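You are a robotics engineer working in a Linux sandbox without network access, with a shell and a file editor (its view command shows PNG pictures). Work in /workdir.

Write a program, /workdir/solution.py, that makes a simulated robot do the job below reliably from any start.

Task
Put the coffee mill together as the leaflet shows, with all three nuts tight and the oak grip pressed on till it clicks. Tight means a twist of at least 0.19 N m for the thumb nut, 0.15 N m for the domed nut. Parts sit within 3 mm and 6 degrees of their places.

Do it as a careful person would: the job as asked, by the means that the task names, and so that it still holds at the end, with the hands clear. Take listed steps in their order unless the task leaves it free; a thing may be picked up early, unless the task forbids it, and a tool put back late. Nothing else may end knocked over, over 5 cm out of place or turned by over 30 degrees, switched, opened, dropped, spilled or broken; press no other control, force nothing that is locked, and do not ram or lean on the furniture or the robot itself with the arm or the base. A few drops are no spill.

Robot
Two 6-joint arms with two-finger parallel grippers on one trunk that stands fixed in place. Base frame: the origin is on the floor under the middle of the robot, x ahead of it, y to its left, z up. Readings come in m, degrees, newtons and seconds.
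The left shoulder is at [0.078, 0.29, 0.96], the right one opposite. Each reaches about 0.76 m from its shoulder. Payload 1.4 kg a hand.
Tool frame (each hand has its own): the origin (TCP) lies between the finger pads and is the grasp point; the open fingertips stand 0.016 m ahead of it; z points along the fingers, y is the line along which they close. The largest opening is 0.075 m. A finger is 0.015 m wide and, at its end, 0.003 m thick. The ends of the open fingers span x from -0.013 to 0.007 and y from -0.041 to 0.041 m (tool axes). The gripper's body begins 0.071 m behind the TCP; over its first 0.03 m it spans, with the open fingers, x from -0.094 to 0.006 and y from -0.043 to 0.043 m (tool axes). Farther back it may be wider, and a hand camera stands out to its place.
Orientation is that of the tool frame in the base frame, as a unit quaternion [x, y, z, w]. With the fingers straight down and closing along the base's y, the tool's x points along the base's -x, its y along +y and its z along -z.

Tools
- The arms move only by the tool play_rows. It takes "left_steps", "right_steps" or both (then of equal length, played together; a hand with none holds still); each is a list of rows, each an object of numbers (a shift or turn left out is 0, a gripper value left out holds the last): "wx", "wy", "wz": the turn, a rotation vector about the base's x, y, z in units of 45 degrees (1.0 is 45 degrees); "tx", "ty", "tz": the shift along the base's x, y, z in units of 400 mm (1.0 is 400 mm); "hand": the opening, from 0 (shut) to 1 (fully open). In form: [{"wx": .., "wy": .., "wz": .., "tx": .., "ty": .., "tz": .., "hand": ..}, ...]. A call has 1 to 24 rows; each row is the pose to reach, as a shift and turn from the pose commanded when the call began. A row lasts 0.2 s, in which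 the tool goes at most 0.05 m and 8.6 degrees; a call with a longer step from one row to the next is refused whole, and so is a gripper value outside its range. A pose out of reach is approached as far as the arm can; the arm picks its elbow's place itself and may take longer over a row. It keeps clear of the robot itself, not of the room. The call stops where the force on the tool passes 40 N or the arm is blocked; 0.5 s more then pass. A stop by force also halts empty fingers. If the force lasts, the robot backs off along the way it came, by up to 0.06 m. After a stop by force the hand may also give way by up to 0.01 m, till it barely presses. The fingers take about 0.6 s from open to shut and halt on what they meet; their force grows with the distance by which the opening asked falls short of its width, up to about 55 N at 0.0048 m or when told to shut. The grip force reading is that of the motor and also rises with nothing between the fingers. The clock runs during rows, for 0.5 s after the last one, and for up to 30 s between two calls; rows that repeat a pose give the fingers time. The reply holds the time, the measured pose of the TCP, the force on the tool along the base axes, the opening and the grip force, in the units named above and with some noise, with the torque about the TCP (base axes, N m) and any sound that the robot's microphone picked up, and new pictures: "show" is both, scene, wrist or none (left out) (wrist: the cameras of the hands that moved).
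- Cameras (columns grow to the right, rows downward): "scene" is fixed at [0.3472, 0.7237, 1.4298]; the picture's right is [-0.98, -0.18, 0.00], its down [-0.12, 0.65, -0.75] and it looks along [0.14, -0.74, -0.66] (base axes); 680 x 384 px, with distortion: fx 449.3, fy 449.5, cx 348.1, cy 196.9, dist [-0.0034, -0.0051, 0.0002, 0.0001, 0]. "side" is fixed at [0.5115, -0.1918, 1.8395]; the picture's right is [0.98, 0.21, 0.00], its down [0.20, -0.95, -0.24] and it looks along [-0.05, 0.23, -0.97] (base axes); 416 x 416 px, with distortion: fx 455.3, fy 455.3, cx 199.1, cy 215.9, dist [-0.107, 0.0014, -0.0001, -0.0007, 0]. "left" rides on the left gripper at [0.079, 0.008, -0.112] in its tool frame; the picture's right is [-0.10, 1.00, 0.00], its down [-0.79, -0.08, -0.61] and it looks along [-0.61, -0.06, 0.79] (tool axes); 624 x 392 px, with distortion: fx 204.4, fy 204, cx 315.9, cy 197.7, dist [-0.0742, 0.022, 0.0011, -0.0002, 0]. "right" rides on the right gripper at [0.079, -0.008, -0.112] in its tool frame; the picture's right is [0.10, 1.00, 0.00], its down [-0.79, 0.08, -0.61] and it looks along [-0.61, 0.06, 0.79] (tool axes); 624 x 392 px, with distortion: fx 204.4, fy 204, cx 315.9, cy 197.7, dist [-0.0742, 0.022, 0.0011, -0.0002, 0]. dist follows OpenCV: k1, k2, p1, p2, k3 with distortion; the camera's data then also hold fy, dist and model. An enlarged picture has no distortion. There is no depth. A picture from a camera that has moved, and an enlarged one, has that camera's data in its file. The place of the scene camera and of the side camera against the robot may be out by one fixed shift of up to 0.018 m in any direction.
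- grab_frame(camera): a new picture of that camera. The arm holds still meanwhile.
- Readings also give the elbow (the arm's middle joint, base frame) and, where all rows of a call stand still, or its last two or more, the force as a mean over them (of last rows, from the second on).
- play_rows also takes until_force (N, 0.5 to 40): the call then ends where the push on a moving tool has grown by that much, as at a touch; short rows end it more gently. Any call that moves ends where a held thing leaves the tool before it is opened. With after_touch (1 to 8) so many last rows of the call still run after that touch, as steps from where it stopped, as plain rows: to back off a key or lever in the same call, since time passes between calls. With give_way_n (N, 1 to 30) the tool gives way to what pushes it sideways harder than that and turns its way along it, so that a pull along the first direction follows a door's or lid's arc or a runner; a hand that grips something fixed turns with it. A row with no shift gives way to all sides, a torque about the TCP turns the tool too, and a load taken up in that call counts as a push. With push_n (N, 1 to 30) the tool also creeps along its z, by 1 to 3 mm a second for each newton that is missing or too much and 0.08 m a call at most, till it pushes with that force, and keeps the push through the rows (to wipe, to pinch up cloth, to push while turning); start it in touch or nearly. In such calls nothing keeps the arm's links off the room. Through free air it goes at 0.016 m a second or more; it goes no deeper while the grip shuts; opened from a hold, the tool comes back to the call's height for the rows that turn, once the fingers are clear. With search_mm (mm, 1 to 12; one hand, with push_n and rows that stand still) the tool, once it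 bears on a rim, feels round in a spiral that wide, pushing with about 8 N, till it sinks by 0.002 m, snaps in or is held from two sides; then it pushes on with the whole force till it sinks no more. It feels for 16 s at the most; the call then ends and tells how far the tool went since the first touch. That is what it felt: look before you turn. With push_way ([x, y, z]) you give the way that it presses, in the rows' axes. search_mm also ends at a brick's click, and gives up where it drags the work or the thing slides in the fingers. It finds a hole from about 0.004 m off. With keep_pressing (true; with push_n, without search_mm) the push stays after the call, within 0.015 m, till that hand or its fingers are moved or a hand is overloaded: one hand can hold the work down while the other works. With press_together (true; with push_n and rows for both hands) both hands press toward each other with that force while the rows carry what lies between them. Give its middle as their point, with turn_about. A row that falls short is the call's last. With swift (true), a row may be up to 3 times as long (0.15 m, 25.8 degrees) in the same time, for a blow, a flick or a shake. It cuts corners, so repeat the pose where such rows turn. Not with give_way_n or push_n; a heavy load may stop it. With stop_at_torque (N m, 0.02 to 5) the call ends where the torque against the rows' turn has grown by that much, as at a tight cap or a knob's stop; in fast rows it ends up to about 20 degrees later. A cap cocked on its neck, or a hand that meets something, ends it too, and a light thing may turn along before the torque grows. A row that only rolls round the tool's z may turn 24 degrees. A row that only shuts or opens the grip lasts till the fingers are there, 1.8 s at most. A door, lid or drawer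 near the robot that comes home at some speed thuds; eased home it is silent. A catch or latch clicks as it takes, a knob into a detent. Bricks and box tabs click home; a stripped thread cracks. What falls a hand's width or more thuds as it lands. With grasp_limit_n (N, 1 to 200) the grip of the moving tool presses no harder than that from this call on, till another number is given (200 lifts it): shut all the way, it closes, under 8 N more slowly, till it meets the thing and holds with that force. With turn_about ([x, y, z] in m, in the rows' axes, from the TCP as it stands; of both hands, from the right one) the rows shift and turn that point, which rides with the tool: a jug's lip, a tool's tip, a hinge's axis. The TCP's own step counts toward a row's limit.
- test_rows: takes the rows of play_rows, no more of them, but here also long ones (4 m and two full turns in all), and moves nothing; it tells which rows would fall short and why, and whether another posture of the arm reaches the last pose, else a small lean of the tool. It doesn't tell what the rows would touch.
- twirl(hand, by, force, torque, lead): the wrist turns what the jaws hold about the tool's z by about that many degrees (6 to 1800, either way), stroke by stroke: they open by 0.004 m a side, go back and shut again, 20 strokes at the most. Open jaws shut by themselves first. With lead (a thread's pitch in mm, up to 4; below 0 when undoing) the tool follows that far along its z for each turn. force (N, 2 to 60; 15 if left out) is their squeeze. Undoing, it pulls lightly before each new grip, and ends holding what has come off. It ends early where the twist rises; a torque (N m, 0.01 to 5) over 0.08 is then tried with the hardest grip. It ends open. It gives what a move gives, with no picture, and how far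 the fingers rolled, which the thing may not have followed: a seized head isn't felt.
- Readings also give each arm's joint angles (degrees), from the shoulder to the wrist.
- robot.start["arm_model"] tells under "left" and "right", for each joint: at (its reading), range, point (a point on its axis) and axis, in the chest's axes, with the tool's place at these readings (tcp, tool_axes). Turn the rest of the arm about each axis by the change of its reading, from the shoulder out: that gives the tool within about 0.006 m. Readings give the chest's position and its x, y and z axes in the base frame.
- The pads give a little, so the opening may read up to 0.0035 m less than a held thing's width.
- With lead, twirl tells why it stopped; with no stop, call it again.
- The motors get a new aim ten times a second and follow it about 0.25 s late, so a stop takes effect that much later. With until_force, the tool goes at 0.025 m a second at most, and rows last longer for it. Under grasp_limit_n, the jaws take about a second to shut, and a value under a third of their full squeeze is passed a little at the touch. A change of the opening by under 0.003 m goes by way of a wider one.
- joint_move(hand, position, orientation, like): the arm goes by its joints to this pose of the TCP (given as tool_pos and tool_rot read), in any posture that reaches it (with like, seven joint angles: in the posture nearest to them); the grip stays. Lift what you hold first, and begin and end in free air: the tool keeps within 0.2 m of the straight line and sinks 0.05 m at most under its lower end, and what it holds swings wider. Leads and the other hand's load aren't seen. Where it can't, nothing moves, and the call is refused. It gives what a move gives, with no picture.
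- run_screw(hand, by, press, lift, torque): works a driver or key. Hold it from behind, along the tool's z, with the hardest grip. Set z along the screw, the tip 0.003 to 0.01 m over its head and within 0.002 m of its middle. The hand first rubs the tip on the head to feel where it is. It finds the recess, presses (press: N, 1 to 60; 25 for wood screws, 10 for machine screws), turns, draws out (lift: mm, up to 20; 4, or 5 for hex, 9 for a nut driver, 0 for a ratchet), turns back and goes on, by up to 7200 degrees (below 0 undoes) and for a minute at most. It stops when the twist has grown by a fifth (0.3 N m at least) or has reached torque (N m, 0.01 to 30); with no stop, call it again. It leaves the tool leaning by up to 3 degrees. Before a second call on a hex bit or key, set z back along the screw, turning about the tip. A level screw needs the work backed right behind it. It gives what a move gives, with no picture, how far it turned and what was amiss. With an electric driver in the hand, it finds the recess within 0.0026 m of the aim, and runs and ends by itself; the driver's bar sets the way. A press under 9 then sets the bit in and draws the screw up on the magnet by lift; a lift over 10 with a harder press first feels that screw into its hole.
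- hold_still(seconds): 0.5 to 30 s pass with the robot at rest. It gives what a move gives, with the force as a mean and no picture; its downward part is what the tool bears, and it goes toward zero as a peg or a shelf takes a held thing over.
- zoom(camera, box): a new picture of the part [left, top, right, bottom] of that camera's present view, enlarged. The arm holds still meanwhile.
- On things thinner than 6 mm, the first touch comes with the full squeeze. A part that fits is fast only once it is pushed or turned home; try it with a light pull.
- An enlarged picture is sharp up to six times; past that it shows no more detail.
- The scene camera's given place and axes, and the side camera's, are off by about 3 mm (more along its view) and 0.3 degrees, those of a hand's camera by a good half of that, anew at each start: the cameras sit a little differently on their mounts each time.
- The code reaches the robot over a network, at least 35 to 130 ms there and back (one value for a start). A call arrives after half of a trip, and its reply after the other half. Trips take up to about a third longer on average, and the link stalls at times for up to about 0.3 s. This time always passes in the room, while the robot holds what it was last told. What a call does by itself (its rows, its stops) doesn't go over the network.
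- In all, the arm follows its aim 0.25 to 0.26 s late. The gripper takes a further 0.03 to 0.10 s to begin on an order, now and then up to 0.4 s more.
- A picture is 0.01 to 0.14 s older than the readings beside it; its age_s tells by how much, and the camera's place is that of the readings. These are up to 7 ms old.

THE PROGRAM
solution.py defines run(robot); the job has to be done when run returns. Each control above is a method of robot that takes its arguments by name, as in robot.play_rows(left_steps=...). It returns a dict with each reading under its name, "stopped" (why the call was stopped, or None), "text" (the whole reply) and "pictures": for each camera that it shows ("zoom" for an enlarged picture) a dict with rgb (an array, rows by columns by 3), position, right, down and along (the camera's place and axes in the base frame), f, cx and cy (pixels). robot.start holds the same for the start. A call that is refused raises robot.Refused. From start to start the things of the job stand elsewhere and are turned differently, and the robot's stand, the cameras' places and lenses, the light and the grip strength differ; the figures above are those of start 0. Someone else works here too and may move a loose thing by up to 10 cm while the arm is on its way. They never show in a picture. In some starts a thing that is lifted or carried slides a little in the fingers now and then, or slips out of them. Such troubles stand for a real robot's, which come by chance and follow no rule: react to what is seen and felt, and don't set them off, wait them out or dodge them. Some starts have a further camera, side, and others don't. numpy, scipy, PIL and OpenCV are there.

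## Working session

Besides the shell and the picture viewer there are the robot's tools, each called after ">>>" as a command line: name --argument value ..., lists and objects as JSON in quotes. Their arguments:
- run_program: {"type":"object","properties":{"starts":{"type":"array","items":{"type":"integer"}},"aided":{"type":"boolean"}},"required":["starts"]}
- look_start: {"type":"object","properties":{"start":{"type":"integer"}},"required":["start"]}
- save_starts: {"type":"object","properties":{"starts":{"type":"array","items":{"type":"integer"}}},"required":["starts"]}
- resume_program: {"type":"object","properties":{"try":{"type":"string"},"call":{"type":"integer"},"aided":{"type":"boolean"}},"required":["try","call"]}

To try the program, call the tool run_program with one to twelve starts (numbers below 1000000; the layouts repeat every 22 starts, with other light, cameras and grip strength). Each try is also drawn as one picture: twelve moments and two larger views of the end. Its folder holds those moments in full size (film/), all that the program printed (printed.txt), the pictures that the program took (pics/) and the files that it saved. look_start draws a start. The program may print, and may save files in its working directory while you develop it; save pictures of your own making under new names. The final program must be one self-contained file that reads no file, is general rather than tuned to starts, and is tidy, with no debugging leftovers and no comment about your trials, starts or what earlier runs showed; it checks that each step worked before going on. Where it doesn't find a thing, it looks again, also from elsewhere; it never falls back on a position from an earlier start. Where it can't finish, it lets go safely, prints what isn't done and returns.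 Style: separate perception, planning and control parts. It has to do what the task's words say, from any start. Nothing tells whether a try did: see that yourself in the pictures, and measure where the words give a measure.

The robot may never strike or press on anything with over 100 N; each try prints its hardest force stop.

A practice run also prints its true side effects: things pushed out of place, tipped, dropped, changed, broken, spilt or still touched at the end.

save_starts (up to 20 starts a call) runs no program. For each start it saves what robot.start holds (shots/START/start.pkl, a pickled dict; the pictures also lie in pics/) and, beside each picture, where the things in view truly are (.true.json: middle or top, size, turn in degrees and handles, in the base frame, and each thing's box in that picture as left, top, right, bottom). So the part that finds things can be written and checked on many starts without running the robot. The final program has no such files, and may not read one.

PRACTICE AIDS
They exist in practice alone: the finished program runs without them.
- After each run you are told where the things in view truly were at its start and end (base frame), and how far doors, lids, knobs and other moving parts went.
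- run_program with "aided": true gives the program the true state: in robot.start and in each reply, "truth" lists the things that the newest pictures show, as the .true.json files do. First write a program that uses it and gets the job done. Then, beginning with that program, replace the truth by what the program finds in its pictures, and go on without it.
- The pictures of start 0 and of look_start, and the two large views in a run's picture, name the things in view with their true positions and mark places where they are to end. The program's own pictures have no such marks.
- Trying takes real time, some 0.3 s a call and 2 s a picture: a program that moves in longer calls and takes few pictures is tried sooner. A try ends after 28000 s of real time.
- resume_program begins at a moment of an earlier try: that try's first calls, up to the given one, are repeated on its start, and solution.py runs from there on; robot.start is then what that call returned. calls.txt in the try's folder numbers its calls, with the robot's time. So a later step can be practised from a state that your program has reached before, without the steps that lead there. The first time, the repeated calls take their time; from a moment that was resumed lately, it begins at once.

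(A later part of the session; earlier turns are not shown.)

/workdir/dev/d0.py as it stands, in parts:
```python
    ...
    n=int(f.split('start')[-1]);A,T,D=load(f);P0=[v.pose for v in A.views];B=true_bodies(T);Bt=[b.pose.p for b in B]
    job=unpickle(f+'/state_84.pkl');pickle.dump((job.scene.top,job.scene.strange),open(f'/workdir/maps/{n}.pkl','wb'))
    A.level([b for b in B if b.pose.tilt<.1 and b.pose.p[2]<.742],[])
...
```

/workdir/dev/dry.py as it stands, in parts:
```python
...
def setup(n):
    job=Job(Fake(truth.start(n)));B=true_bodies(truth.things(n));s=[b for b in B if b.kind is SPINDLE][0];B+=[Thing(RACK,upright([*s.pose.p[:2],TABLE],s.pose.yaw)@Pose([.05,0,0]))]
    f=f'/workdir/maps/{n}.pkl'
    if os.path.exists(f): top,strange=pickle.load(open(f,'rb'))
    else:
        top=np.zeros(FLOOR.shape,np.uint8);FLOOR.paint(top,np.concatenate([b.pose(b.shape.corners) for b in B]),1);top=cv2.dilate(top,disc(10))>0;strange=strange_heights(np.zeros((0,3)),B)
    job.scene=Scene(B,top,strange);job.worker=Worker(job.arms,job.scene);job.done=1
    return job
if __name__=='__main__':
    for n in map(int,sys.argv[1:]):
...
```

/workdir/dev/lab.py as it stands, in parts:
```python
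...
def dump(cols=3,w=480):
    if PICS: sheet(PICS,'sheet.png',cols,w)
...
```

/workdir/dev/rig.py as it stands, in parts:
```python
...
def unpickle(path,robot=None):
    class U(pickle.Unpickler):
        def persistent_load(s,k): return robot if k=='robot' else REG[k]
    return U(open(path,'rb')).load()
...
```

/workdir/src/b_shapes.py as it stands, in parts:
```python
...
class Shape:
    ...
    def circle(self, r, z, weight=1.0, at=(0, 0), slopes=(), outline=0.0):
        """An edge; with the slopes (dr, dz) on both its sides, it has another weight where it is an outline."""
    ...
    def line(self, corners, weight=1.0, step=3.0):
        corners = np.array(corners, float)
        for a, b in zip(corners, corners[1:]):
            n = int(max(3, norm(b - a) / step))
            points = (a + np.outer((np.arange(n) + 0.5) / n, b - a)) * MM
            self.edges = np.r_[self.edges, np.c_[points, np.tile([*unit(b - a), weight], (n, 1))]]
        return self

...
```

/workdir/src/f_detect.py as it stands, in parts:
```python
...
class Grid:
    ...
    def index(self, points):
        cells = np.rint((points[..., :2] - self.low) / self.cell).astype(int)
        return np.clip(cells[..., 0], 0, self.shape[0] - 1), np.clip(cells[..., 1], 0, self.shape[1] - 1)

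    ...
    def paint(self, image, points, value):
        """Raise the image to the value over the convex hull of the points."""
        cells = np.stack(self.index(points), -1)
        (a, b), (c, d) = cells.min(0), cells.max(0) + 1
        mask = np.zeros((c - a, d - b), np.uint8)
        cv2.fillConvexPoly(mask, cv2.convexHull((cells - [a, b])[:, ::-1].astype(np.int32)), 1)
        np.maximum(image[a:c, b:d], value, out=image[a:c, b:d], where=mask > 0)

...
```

>>> run_program --starts '[5,6,7,8,11,14,15,16,17,21]'

```text
start 5: the program ran to its end; ended at 65 s after 84 calls; force stops 0; side effects: none; picture: runs/035_start5/film.png
truly, at the start (base frame, m): mill box middle [0.479, 0.268, 0.816], turned 136.0 degrees; grounds drawer middle [0.235, 0.313, 0.763], turned -50.0 degrees; ring burr middle [0.201, 0.135, 0.75], turned -157.0 degrees; burr spindle middle [0.592, 0.158, 0.82], turned -53.0 degrees; copper hopper middle [0.284, 0.488, 0.76], turned -44.0 degrees; iron bridge middle [0.714, -0.045, 0.748], turned 77.0 degrees; coil spring middle [0.463, 0.121, 0.748], turned 150.0 degrees; grind wheel middle [0.32, 0.223, 0.746], turned 99.0 degrees; nylon collar middle [0.745, 0.235, 0.745], turned 51.0 degrees; iron crank middle [0.388, 0.411, 0.757], turned 60.0 degrees; long brass spacer middle [0.706, 0.185, 0.761], turned -137.0 degrees; long brass spacer middle [0.388, 0.004, 0.761], turned 52.0 degrees; domed nut middle [0.526, 0.005, 0.751], turned 176.0 degrees; oak grip middle [0.406, 0.178, 0.758], turned 125.0 degrees; thumb nut middle [0.445, -0.076, 0.746], turned -22.0 degrees; thumb nut middle [0.489, -0.047, 0.746], turned 162.0 degrees
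truly, at the end (base frame, m): mill box middle [0.479, 0.268, 0.816], turned 136.0 degrees; grounds drawer middle [0.235, 0.313, 0.763], turned -50.0 degrees; ring burr middle [0.201, 0.135, 0.75], turned -157.0 degrees; burr spindle middle [0.592, 0.158, 0.82], turned -53.0 degrees; copper hopper middle [0.284, 0.488, 0.76], turned -44.0 degrees; iron bridge middle [0.714, -0.045, 0.748], turned 77.0 degrees; coil spring middle [0.463, 0.121, 0.748], turned 150.0 degrees; grind wheel middle [0.32, 0.223, 0.746], turned 99.0 degrees; nylon collar middle [0.745, 0.235, 0.745], turned 51.0 degrees; iron crank middle [0.388, 0.411, 0.757], turned 60.0 degrees; long brass spacer middle [0.706, 0.185, 0.761], turned -137.0 degrees; long brass spacer middle [0.388, 0.004, 0.761], turned 52.0 degrees; domed nut middle [0.526, 0.005, 0.751], turned 176.0 degrees; oak grip middle [0.406, 0.178, 0.758], turned 125.0 degrees; thumb nut middle [0.445, -0.076, 0.746], turned -22.0 degrees; thumb nut middle [0.489, -0.047, 0.746], turned 162.0 degrees

start 6: the program ran to its end; ended at 73 s after 84 calls; force stops 0; side effects: none; picture: runs/035_start6/film.png
truly, at the start (base frame, m): mill box middle [0.494, 0.085, 0.816], turned -41.0 degrees; grounds drawer middle [0.276, 0.138, 0.763], turned -21.0 degrees; ring burr middle [0.496, 0.265, 0.75], turned -124.0 degrees; burr spindle middle [0.629, 0.007, 0.82], turned -23.0 degrees; copper hopper middle [0.375, 0.296, 0.76], turned -138.0 degrees; iron bridge middle [0.589, -0.207, 0.748], turned 31.0 degrees; coil spring middle [0.594, -0.096, 0.748], turned 79.0 degrees; grind wheel middle [0.503, -0.121, 0.746], turned -144.0 degrees; nylon collar middle [0.703, 0.078, 0.745], turned 115.0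 degrees; iron crank middle [0.371, -0.068, 0.757], turned 166.0 degrees; long brass spacer middle [0.423, -0.001, 0.761], turned -173.0 degrees; long brass spacer middle [0.391, 0.037, 0.761], turned 168.0 degrees; domed nut middle [0.655, 0.17, 0.751], turned -17.0 degrees; oak grip middle [0.44, 0.208, 0.758], turned -24.0 degrees; thumb nut middle [0.294, -0.023, 0.746], turned -47.0 degrees; thumb nut middle [0.335, 0.017, 0.746], turned 4.0 degrees
truly, at the end (base frame, m): mill box middle [0.494, 0.085, 0.816], turned -41.0 degrees; grounds drawer middle [0.276, 0.138, 0.763], turned -21.0 degrees; ring burr middle [0.496, 0.265, 0.75], turned -124.0 degrees; burr spindle middle [0.629, 0.007, 0.82], turned -23.0 degrees; copper hopper middle [0.375, 0.296, 0.76], turned -138.0 degrees; iron bridge middle [0.589, -0.207, 0.748], turned 31.0 degrees; coil spring middle [0.594, -0.096, 0.748], turned 79.0 degrees; grind wheel middle [0.503, -0.121, 0.746], turned -144.0 degrees; nylon collar middle [0.703, 0.078, 0.745], turned 115.0 degrees; iron crank middle [0.371, -0.068, 0.757], turned 166.0 degrees; long brass spacer middle [0.423, -0.001, 0.761], turned -173.0 degrees; long brass spacer middle [0.391, 0.037, 0.761], turned 168.0 degrees; domed nut middle [0.655, 0.17, 0.751], turned -17.0 degrees; oak grip middle [0.44, 0.208, 0.758], turned -24.0 degrees; thumb nut middle [0.294, -0.023, 0.746], turned -47.0 degrees; thumb nut middle [0.335, 0.017, 0.746], turned 4.0 degrees

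start 7: the program ran to its end; ended at 67 s after 84 calls; force stops 0; side effects: none; picture: runs/035_start7/film.png
truly, at the start (base frame, m): mill box middle [0.505, -0.213, 0.816], turned -89.0 degrees; grounds drawer middle [0.323, 0.012, 0.763], turned -89.0 degrees; ring burr middle [0.526, -0.043, 0.75], turned -173.0 degrees; burr spindle middle [0.511, -0.35, 0.82], turned -90.0 degrees; copper hopper middle [0.602, 0.11, 0.76], turned -5.0 degrees; iron bridge middle [0.393, -0.382, 0.748], turned -87.0 degrees; coil spring middle [0.243, -0.361, 0.748], turned -124.0 degrees; grind wheel middle [0.323, -0.397, 0.746], turned 138.0 degrees; nylon collar middle [0.311, -0.325, 0.745], turned 101.0 degrees; iron crank middle [0.351, -0.188, 0.757], turned 133.0 degrees; long brass spacer middle [0.231, -0.278, 0.761], turned -75.0 degrees; long brass spacer middle [0.243, -0.456, 0.761], turned -164.0 degrees; domed nut middle [0.515, -0.52, 0.751], turned -163.0 degrees; oak grip middle [0.626, -0.062, 0.758], turned 0.0 degrees; thumb nut middle [0.343, -0.459, 0.746], turned -121.0 degrees; thumb nut middle [0.588, -0.368, 0.746], turned -140.0 degrees
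truly, at the end (base frame, m): mill box middle [0.505, -0.213, 0.816], turned -89.0 degrees; grounds drawer middle [0.323, 0.012, 0.763], turned -89.0 degrees; ring burr middle [0.526, -0.043, 0.75], turned -173.0 degrees; burr spindle middle [0.511, -0.35, 0.82], turned -90.0 degrees; copper hopper middle [0.602, 0.11, 0.76], turned -5.0 degrees; iron bridge middle [0.393, -0.382, 0.748], turned -87.0 degrees; coil spring middle [0.243, -0.361, 0.748], turned -124.0 degrees; grind wheel middle [0.323, -0.397, 0.746], turned 138.0 degrees; nylon collar middle [0.311, -0.325, 0.745], turned 101.0 degrees; iron crank middle [0.351, -0.188, 0.757], turned 133.0 degrees; long brass spacer middle [0.231, -0.278, 0.761], turned -75.0 degrees; long brass spacer middle [0.243, -0.456, 0.761], turned -164.0 degrees; domed nut middle [0.515, -0.52, 0.751], turned -163.0 degrees; oak grip middle [0.626, -0.062, 0.758], turned 0.0 degrees; thumb nut middle [0.343, -0.459, 0.746], turned -121.0 degrees; thumb nut middle [0.588, -0.368, 0.746], turned -140.0 degrees

start 8: the program ran to its end; ended at 66 s after 84 calls; force stops 0; side effects: none; picture: runs/035_start8/film.png
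truly, at the start (base frame, m): mill box middle [0.507, 0.06, 0.816], turned -90.0 degrees; grounds drawer middle [0.396, 0.28, 0.763], turned -100.0 degrees; ring burr middle [0.475, -0.071, 0.75], turned -79.0 degrees; burr spindle middle [0.569, -0.09, 0.82], turned -90.0 degrees; copper hopper middle [0.561, 0.358, 0.76], turned 31.0 degrees; iron bridge middle [0.337, -0.044, 0.748], turned -128.0 degrees; coil spring middle [0.552, 0.19, 0.748], turned 174.0 degrees; grind wheel middle [0.731, -0.2, 0.746], turned 15.0 degrees; nylon collar middle [0.684, -0.048, 0.745], turned 89.0 degrees; iron crank middle [0.321, 0.086, 0.757], turned -154.0 degrees; long brass spacer middle [0.524, -0.127, 0.761], turned 103.0 degrees; long brass spacer middle [0.277, -0.262, 0.761], turned -68.0 degrees; domed nut middle [0.661, -0.127, 0.751], turned -179.0 degrees; oak grip middle [0.632, -0.017, 0.758], turned -113.0 degrees; thumb nut middle [0.484, -0.193, 0.746], turned -170.0 degrees; thumb nut middle [0.351, -0.2, 0.746], turned -82.0 degrees
truly, at the end (base frame, m): mill box middle [0.507, 0.06, 0.816], turned -90.0 degrees; grounds drawer middle [0.396, 0.28, 0.763], turned -100.0 degrees; ring burr middle [0.475, -0.071, 0.75], turned -79.0 degrees; burr spindle middle [0.569, -0.09, 0.82], turned -90.0 degrees; copper hopper middle [0.561, 0.358, 0.76], turned 31.0 degrees; iron bridge middle [0.337, -0.044, 0.748], turned -128.0 degrees; coil spring middle [0.552, 0.19, 0.748], turned 174.0 degrees; grind wheel middle [0.731, -0.2, 0.746], turned 15.0 degrees; nylon collar middle [0.684, -0.048, 0.745], turned 89.0 degrees; iron crank middle [0.321, 0.086, 0.757], turned -154.0 degrees; long brass spacer middle [0.524, -0.127, 0.761], turned 103.0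 degrees; long brass spacer middle [0.277, -0.262, 0.761], turned -68.0 degrees; domed nut middle [0.661, -0.127, 0.751], turned -179.0 degrees; oak grip middle [0.632, -0.017, 0.758], turned -113.0 degrees; thumb nut middle [0.484, -0.193, 0.746], turned -170.0 degrees; thumb nut middle [0.351, -0.2, 0.746], turned -82.0 degrees

start 11: the program ran to its end; ended at 68 s after 84 calls; force stops 0; side effects: none; picture: runs/035_start11/film.png
truly, at the start (base frame, m): mill box middle [0.525, 0.034, 0.816], turned 177.0 degrees; grounds drawer middle [0.485, 0.304, 0.763], turned -86.0 degrees; ring burr middle [0.514, 0.171, 0.75], turned -155.0 degrees; burr spindle middle [0.549, -0.096, 0.82], turned -88.0 degrees; copper hopper middle [0.636, 0.257, 0.76], turned 168.0 degrees; iron bridge middle [0.453, -0.142, 0.748], turned 67.0 degrees; coil spring middle [0.631, -0.02, 0.748], turned 0.0 degrees; grind wheel middle [0.638, -0.103, 0.746], turned -88.0 degrees; nylon collar middle [0.337, -0.162, 0.745], turned 34.0 degrees; iron crank middle [0.376, 0.092, 0.757], turned 103.0 degrees; long brass spacer middle [0.548, -0.275, 0.761], turned 155.0 degrees; long brass spacer middle [0.38, -0.272, 0.761], turned -134.0 degrees; domed nut middle [0.377, -0.092, 0.751], turned 102.0 degrees; oak grip middle [0.383, -0.002, 0.758], turned 50.0 degrees; thumb nut middle [0.331, 0.003, 0.746], turned 133.0 degrees; thumb nut middle [0.33, -0.097, 0.746], turned 58.0 degrees
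truly, at the end (base frame, m): mill box middle [0.525, 0.034, 0.816], turned 177.0 degrees; grounds drawer middle [0.485, 0.304, 0.763], turned -86.0 degrees; ring burr middle [0.514, 0.171, 0.75], turned -155.0 degrees; burr spindle middle [0.549, -0.096, 0.82], turned -88.0 degrees; copper hopper middle [0.636, 0.257, 0.76], turned 168.0 degrees; iron bridge middle [0.453, -0.142, 0.748], turned 67.0 degrees; coil spring middle [0.631, -0.02, 0.748], turned 0.0 degrees; grind wheel middle [0.638, -0.103, 0.746], turned -88.0 degrees; nylon collar middle [0.337, -0.162, 0.745], turned 34.0 degrees; iron crank middle [0.376, 0.092, 0.757], turned 103.0 degrees; long brass spacer middle [0.548, -0.275, 0.761], turned 155.0 degrees; long brass spacer middle [0.38, -0.272, 0.761], turned -134.0 degrees; domed nut middle [0.377, -0.092, 0.751], turned 102.0 degrees; oak grip middle [0.383, -0.002, 0.758], turned 50.0 degrees; thumb nut middle [0.331, 0.003, 0.746], turned 133.0 degrees; thumb nut middle [0.33, -0.097, 0.746], turned 58.0 degrees

start 14: the program ran to its end; ended at 66 s after 84 calls; force stops 0; side effects: none; picture: runs/035_start14/film.png
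truly, at the start (base frame, m): mill box middle [0.507, 0.06, 0.816], turned -90.0 degrees; grounds drawer middle [0.347, 0.234, 0.763], turned -88.0 degrees; ring burr middle [0.526, 0.255, 0.75], turned -134.0 degrees; burr spindle middle [0.558, -0.118, 0.82], turned -93.0 degrees; copper hopper middle [0.631, 0.296, 0.76], turned -4.0 degrees; iron bridge middle [0.434, -0.25, 0.748], turned -172.0 degrees; coil spring middle [0.489, -0.109, 0.748], turned 48.0 degrees; grind wheel middle [0.381, -0.096, 0.746], turned 39.0 degrees; nylon collar middle [0.667, -0.163, 0.745], turned 119.0 degrees; iron crank middle [0.378, 0.087, 0.757], turned 94.0 degrees; long brass spacer middle [0.676, 0.016, 0.761], turned -96.0 degrees; long brass spacer middle [0.346, -0.153, 0.761], turned -92.0 degrees; domed nut middle [0.305, 0.102, 0.751], turned -116.0 degrees; oak grip middle [0.693, 0.214, 0.758], turned -69.0 degrees; thumb nut middle [0.277, -0.109, 0.746], turned 158.0 degrees; thumb nut middle [0.524, -0.046, 0.746], turned -118.0 degrees
truly, at the end (base frame, m): mill box middle [0.507, 0.06, 0.816], turned -90.0 degrees; grounds drawer middle [0.347, 0.234, 0.763], turned -88.0 degrees; ring burr middle [0.526, 0.255, 0.75], turned -134.0 degrees; burr spindle middle [0.558, -0.118, 0.82], turned -93.0 degrees; copper hopper middle [0.631, 0.296, 0.76], turned -4.0 degrees; iron bridge middle [0.434, -0.25, 0.748], turned -172.0 degrees; coil spring middle [0.489, -0.109, 0.748], turned 48.0 degrees; grind wheel middle [0.381, -0.096, 0.746], turned 39.0 degrees; nylon collar middle [0.667, -0.163, 0.745], turned 119.0 degrees; iron crank middle [0.378, 0.087, 0.757], turned 94.0 degrees; long brass spacer middle [0.676, 0.016, 0.761], turned -96.0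 degrees; long brass spacer middle [0.346, -0.153, 0.761], turned -92.0 degrees; domed nut middle [0.305, 0.102, 0.751], turned -116.0 degrees; oak grip middle [0.693, 0.214, 0.758], turned -69.0 degrees; thumb nut middle [0.277, -0.109, 0.746], turned 158.0 degrees; thumb nut middle [0.524, -0.046, 0.746], turned -118.0 degrees

start 15: the program ran to its end; ended at 66 s after 84 calls; force stops 0; side effects: none; picture: runs/035_start15/film.png
truly, at the start (base frame, m): mill box middle [0.507, 0.06, 0.816], turned -90.0 degrees; grounds drawer middle [0.391, 0.271, 0.763], turned -105.0 degrees; ring burr middle [0.667, 0.181, 0.75], turned -56.0 degrees; burr spindle middle [0.597, -0.086, 0.82], turned -67.0 degrees; copper hopper middle [0.553, 0.266, 0.76], turned -38.0 degrees; iron bridge middle [0.5, -0.093, 0.748], turned -60.0 degrees; coil spring middle [0.431, 0.163, 0.748], turned 172.0 degrees; grind wheel middle [0.402, -0.099, 0.746], turned 5.0 degrees; nylon collar middle [0.326, -0.037, 0.745], turned -57.0 degrees; iron crank middle [0.296, -0.153, 0.757], turned -92.0 degrees; long brass spacer middle [0.598, -0.175, 0.761], turned -28.0 degrees; long brass spacer middle [0.356, -0.206, 0.761], turned -63.0 degrees; domed nut middle [0.406, -0.159, 0.751], turned -108.0 degrees; oak grip middle [0.617, 0.071, 0.758], turned -116.0 degrees; thumb nut middle [0.377, -0.035, 0.746], turned -84.0 degrees; thumb nut middle [0.307, 0.062, 0.746], turned -164.0 degrees
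truly, at the end (base frame, m): mill box middle [0.507, 0.06, 0.816], turned -90.0 degrees; grounds drawer middle [0.391, 0.271, 0.763], turned -105.0 degrees; ring burr middle [0.667, 0.181, 0.75], turned -56.0 degrees; burr spindle middle [0.597, -0.086, 0.82], turned -67.0 degrees; copper hopper middle [0.553, 0.266, 0.76], turned -38.0 degrees; iron bridge middle [0.5, -0.093, 0.748], turned -60.0 degrees; coil spring middle [0.431, 0.163, 0.748], turned 172.0 degrees; grind wheel middle [0.402, -0.099, 0.746], turned 5.0 degrees; nylon collar middle [0.326, -0.037, 0.745], turned -57.0 degrees; iron crank middle [0.296, -0.153, 0.757], turned -92.0 degrees; long brass spacer middle [0.598, -0.175, 0.761], turned -28.0 degrees; long brass spacer middle [0.356, -0.206, 0.761], turned -63.0 degrees; domed nut middle [0.406, -0.159, 0.751], turned -108.0 degrees; oak grip middle [0.617, 0.071, 0.758], turned -116.0 degrees; thumb nut middle [0.377, -0.035, 0.746], turned -84.0 degrees; thumb nut middle [0.307, 0.062, 0.746], turned -164.0 degrees

start 16: the program ran to its end; ended at 66 s after 84 calls; force stops 0; side effects: none; picture: runs/035_start16/film.png
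truly, at the start (base frame, m): mill box middle [0.572, 0.102, 0.816], turned 52.0 degrees; grounds drawer middle [0.361, 0.273, 0.763], turned -96.0 degrees; ring burr middle [0.515, 0.249, 0.75], turned -95.0 degrees; burr spindle middle [0.548, -0.109, 0.82], turned -78.0 degrees; copper hopper middle [0.541, 0.338, 0.76], turned 176.0 degrees; iron bridge middle [0.445, -0.131, 0.748], turned -70.0 degrees; coil spring middle [0.334, 0.164, 0.748], turned -150.0 degrees; grind wheel middle [0.686, -0.047, 0.746], turned -146.0 degrees; nylon collar middle [0.432, 0.149, 0.745], turned 165.0 degrees; iron crank middle [0.358, 0.002, 0.757], turned -56.0 degrees; long brass spacer middle [0.43, -0.265, 0.761], turned 7.0 degrees; long brass spacer middle [0.294, -0.04, 0.761], turned -166.0 degrees; domed nut middle [0.321, -0.18, 0.751], turned 141.0 degrees; oak grip middle [0.654, 0.319, 0.758], turned -86.0 degrees; thumb nut middle [0.643, -0.162, 0.746], turned -99.0 degrees; thumb nut middle [0.377, -0.206, 0.746], turned -114.0 degrees
truly, at the end (base frame, m): mill box middle [0.572, 0.102, 0.816], turned 52.0 degrees; grounds drawer middle [0.361, 0.273, 0.763], turned -96.0 degrees; ring burr middle [0.515, 0.249, 0.75], turned -95.0 degrees; burr spindle middle [0.548, -0.109, 0.82], turned -78.0 degrees; copper hopper middle [0.541, 0.338, 0.76], turned 176.0 degrees; iron bridge middle [0.445, -0.131, 0.748], turned -70.0 degrees; coil spring middle [0.334, 0.164, 0.748], turned -150.0 degrees; grind wheel middle [0.686, -0.047, 0.746], turned -146.0 degrees; nylon collar middle [0.432, 0.149, 0.745], turned 165.0 degrees; iron crank middle [0.358, 0.002, 0.757], turned -56.0 degrees; long brass spacer middle [0.43, -0.265, 0.761], turned 7.0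 degrees; long brass spacer middle [0.294, -0.04, 0.761], turned -166.0 degrees; domed nut middle [0.321, -0.18, 0.751], turned 141.0 degrees; oak grip middle [0.654, 0.319, 0.758], turned -86.0 degrees; thumb nut middle [0.643, -0.162, 0.746], turned -99.0 degrees; thumb nut middle [0.377, -0.206, 0.746], turned -114.0 degrees

start 17: the program ran to its end; ended at 72 s after 84 calls; force stops 0; side effects: none; picture: runs/035_start17/film.png
truly, at the start (base frame, m): mill box middle [0.458, 0.122, 0.816], turned -47.0 degrees; grounds drawer middle [0.246, 0.214, 0.763], turned -62.0 degrees; ring burr middle [0.399, 0.33, 0.75], turned -96.0 degrees; burr spindle middle [0.631, 0.058, 0.82], turned -23.0 degrees; copper hopper middle [0.311, 0.438, 0.76], turned -100.0 degrees; iron bridge middle [0.579, -0.059, 0.748], turned 13.0 degrees; coil spring middle [0.62, 0.204, 0.748], turned -73.0 degrees; grind wheel middle [0.399, -0.115, 0.746], turned -9.0 degrees; nylon collar middle [0.537, -0.21, 0.745], turned -31.0 degrees; iron crank middle [0.339, 0.02, 0.757], turned 135.0 degrees; long brass spacer middle [0.333, -0.091, 0.761], turned -170.0 degrees; long brass spacer middle [0.68, -0.115, 0.761], turned 109.0 degrees; domed nut middle [0.527, -0.156, 0.751], turned -149.0 degrees; oak grip middle [0.378, 0.253, 0.758], turned -134.0 degrees; thumb nut middle [0.501, -0.026, 0.746], turned 92.0 degrees; thumb nut middle [0.516, 0.24, 0.746], turned 17.0 degrees
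truly, at the end (base frame, m): mill box middle [0.458, 0.122, 0.816], turned -47.0 degrees; grounds drawer middle [0.246, 0.214, 0.763], turned -62.0 degrees; ring burr middle [0.399, 0.33, 0.75], turned -96.0 degrees; burr spindle middle [0.631, 0.058, 0.82], turned -23.0 degrees; copper hopper middle [0.311, 0.438, 0.76], turned -100.0 degrees; iron bridge middle [0.579, -0.059, 0.748], turned 13.0 degrees; coil spring middle [0.62, 0.204, 0.748], turned -73.0 degrees; grind wheel middle [0.399, -0.115, 0.746], turned -9.0 degrees; nylon collar middle [0.537, -0.21, 0.745], turned -31.0 degrees; iron crank middle [0.339, 0.02, 0.757], turned 135.0 degrees; long brass spacer middle [0.333, -0.091, 0.761], turned -170.0 degrees; long brass spacer middle [0.68, -0.115, 0.761], turned 109.0 degrees; domed nut middle [0.527, -0.156, 0.751], turned -149.0 degrees; oak grip middle [0.378, 0.253, 0.758], turned -134.0 degrees; thumb nut middle [0.501, -0.026, 0.746], turned 92.0 degrees; thumb nut middle [0.516, 0.24, 0.746], turned 17.0 degrees

start 21: the program ran to its end; ended at 74 s after 84 calls; force stops 0; side effects: none; picture: runs/035_start21/film.png
truly, at the start (base frame, m): mill box middle [0.542, -0.187, 0.816], turned -46.0 degrees; grounds drawer middle [0.309, -0.05, 0.763], turned -80.0 degrees; ring burr middle [0.559, -0.017, 0.75], turned -37.0 degrees; burr spindle middle [0.527, -0.374, 0.82], turned -93.0 degrees; copper hopper middle [0.463, 0.13, 0.76], turned 18.0 degrees; iron bridge middle [0.357, -0.412, 0.748], turned 54.0 degrees; coil spring middle [0.246, -0.334, 0.748], turned -146.0 degrees; grind wheel middle [0.452, -0.456, 0.746], turned -26.0 degrees; nylon collar middle [0.399, -0.251, 0.745], turned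 99.0 degrees; iron crank middle [0.309, -0.172, 0.757], turned 177.0 degrees; long brass spacer middle [0.385, -0.324, 0.761], turned -73.0 degrees; long brass spacer middle [0.366, -0.256, 0.761], turned 42.0 degrees; domed nut middle [0.713, -0.417, 0.751], turned 110.0 degrees; oak grip middle [0.594, -0.384, 0.758], turned 68.0 degrees; thumb nut middle [0.271, -0.287, 0.746], turned 138.0 degrees; thumb nut middle [0.229, -0.225, 0.746], turned -142.0 degrees
truly, at the end (base frame, m): mill box middle [0.542, -0.187, 0.816], turned -46.0 degrees; grounds drawer middle [0.309, -0.05, 0.763], turned -80.0 degrees; ring burr middle [0.559, -0.017, 0.75], turned -37.0 degrees; burr spindle middle [0.527, -0.374, 0.82], turned -93.0 degrees; copper hopper middle [0.463, 0.13, 0.76], turned 18.0 degrees; iron bridge middle [0.357, -0.412, 0.748], turned 54.0 degrees; coil spring middle [0.246, -0.334, 0.748], turned -146.0 degrees; grind wheel middle [0.452, -0.456, 0.746], turned -26.0 degrees; nylon collar middle [0.399, -0.251, 0.745], turned 99.0 degrees; iron crank middle [0.309, -0.172, 0.757], turned 177.0 degrees; long brass spacer middle [0.385, -0.324, 0.761], turned -73.0 degrees; long brass spacer middle [0.366, -0.256, 0.761], turned 42.0 degrees; domed nut middle [0.713, -0.417, 0.751], turned 110.0 degrees; oak grip middle [0.594, -0.384, 0.758], turned 68.0 degrees; thumb nut middle [0.271, -0.287, 0.746], turned 138.0 degrees; thumb nut middle [0.229, -0.225, 0.746], turned -142.0 degrees
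```

```bash
cd /workdir/dev; grep -h FOUND ../runs/035*/log.txt; cat > lay.py <<'E'
from dry import *
def top_view(job,s=1,extra=()):
    sc=job.scene;im=np.zeros((*FLOOR.shape,3),np.uint8)+30;im[sc.top]=(70,100,70);im[sc.strange>TABLE+.001]=(110,110,140)
    for t in sc.things:
        m=np.zeros(FLOOR.shape,np.uint8)
        for so in t.shape.solids: FLOOR.paint(m,t.pose(so),1)
        im[m>0]={BOX:(40,70,130),DRAWER:(130,190,220),RACK:(60,140,220),SPINDLE:(255,255,255),SPACER:(0,255,255),NUT:(0,200,255),HOPPER:(0,100,220)}.get(t.kind,(230,200,200))
    px=lambda p:tuple(int(x) for x in FLOOR.index(np.array(p))[::-1])
    cv2.line(im,px(sc.box.pose.p),px(sc.box.pose([0,-.075,0])),(255,255,255),2)
    for a in job.arms:
        for r in(.58,.69): cv2.circle(im,px(a.model.base),int(r/.002),(90,90,90),1)
    for pts,col in extra: im[FLOOR.index(pts)]=col
    return np.ascontiguousarray(cv2.resize(im[::-1,::-1][70:460,70:680],None,fx=s,fy=s,interpolation=cv2.INTER_AREA))
if __name__=='__main__':
    import glob
    for f in glob.glob('/workdir/runs/035_*'):
        job=unpickle(f+'/state_84.pkl');pickle.dump((job.scene.top,job.scene.strange),open(f'/workdir/maps/{f.split("start")[-1]}.pkl','wb'))
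    ims=[]
    for n in range(22):
        im=top_view(setup(n),.62);cv2.putText(im,str(n),(5,22),0,.8,(0,255,255),2);ims.append(im)
    ims+=[ims[0]*0]*2
    cv2.imwrite('v.png',np.vstack([np.hstack(ims[i:i+4]) for i in range(0,24,4)]))
E
python lay.py
```

```text
84 FOUND 17 min merit 0.47 BAD [('spring', array([0.75, 0.3 , 0.75]), array([ 0.63, -0.02,  0.75])), ('crank', array([0.38, 0.09, 0.76]), array([0.38, 0.09, 0.76]))]
84 FOUND 17 min merit 0.58 BAD []
84 FOUND 17 min merit 0.39 BAD [('oak grip', array([0.64, 0.53, 0.76]), array([0.62, 0.07, 0.76]))]
84 FOUND 17 min merit 0.61 BAD []
84 FOUND 17 min merit 0.62 BAD []
84 FOUND 17 min merit 0.68 BAD []
84 FOUND 17 min merit 0.68 BAD []
84 FOUND 17 min merit 0.56 BAD []
84 FOUND 17 min merit 0.51 BAD []
84 FOUND 17 min merit 0.68 BAD []
```

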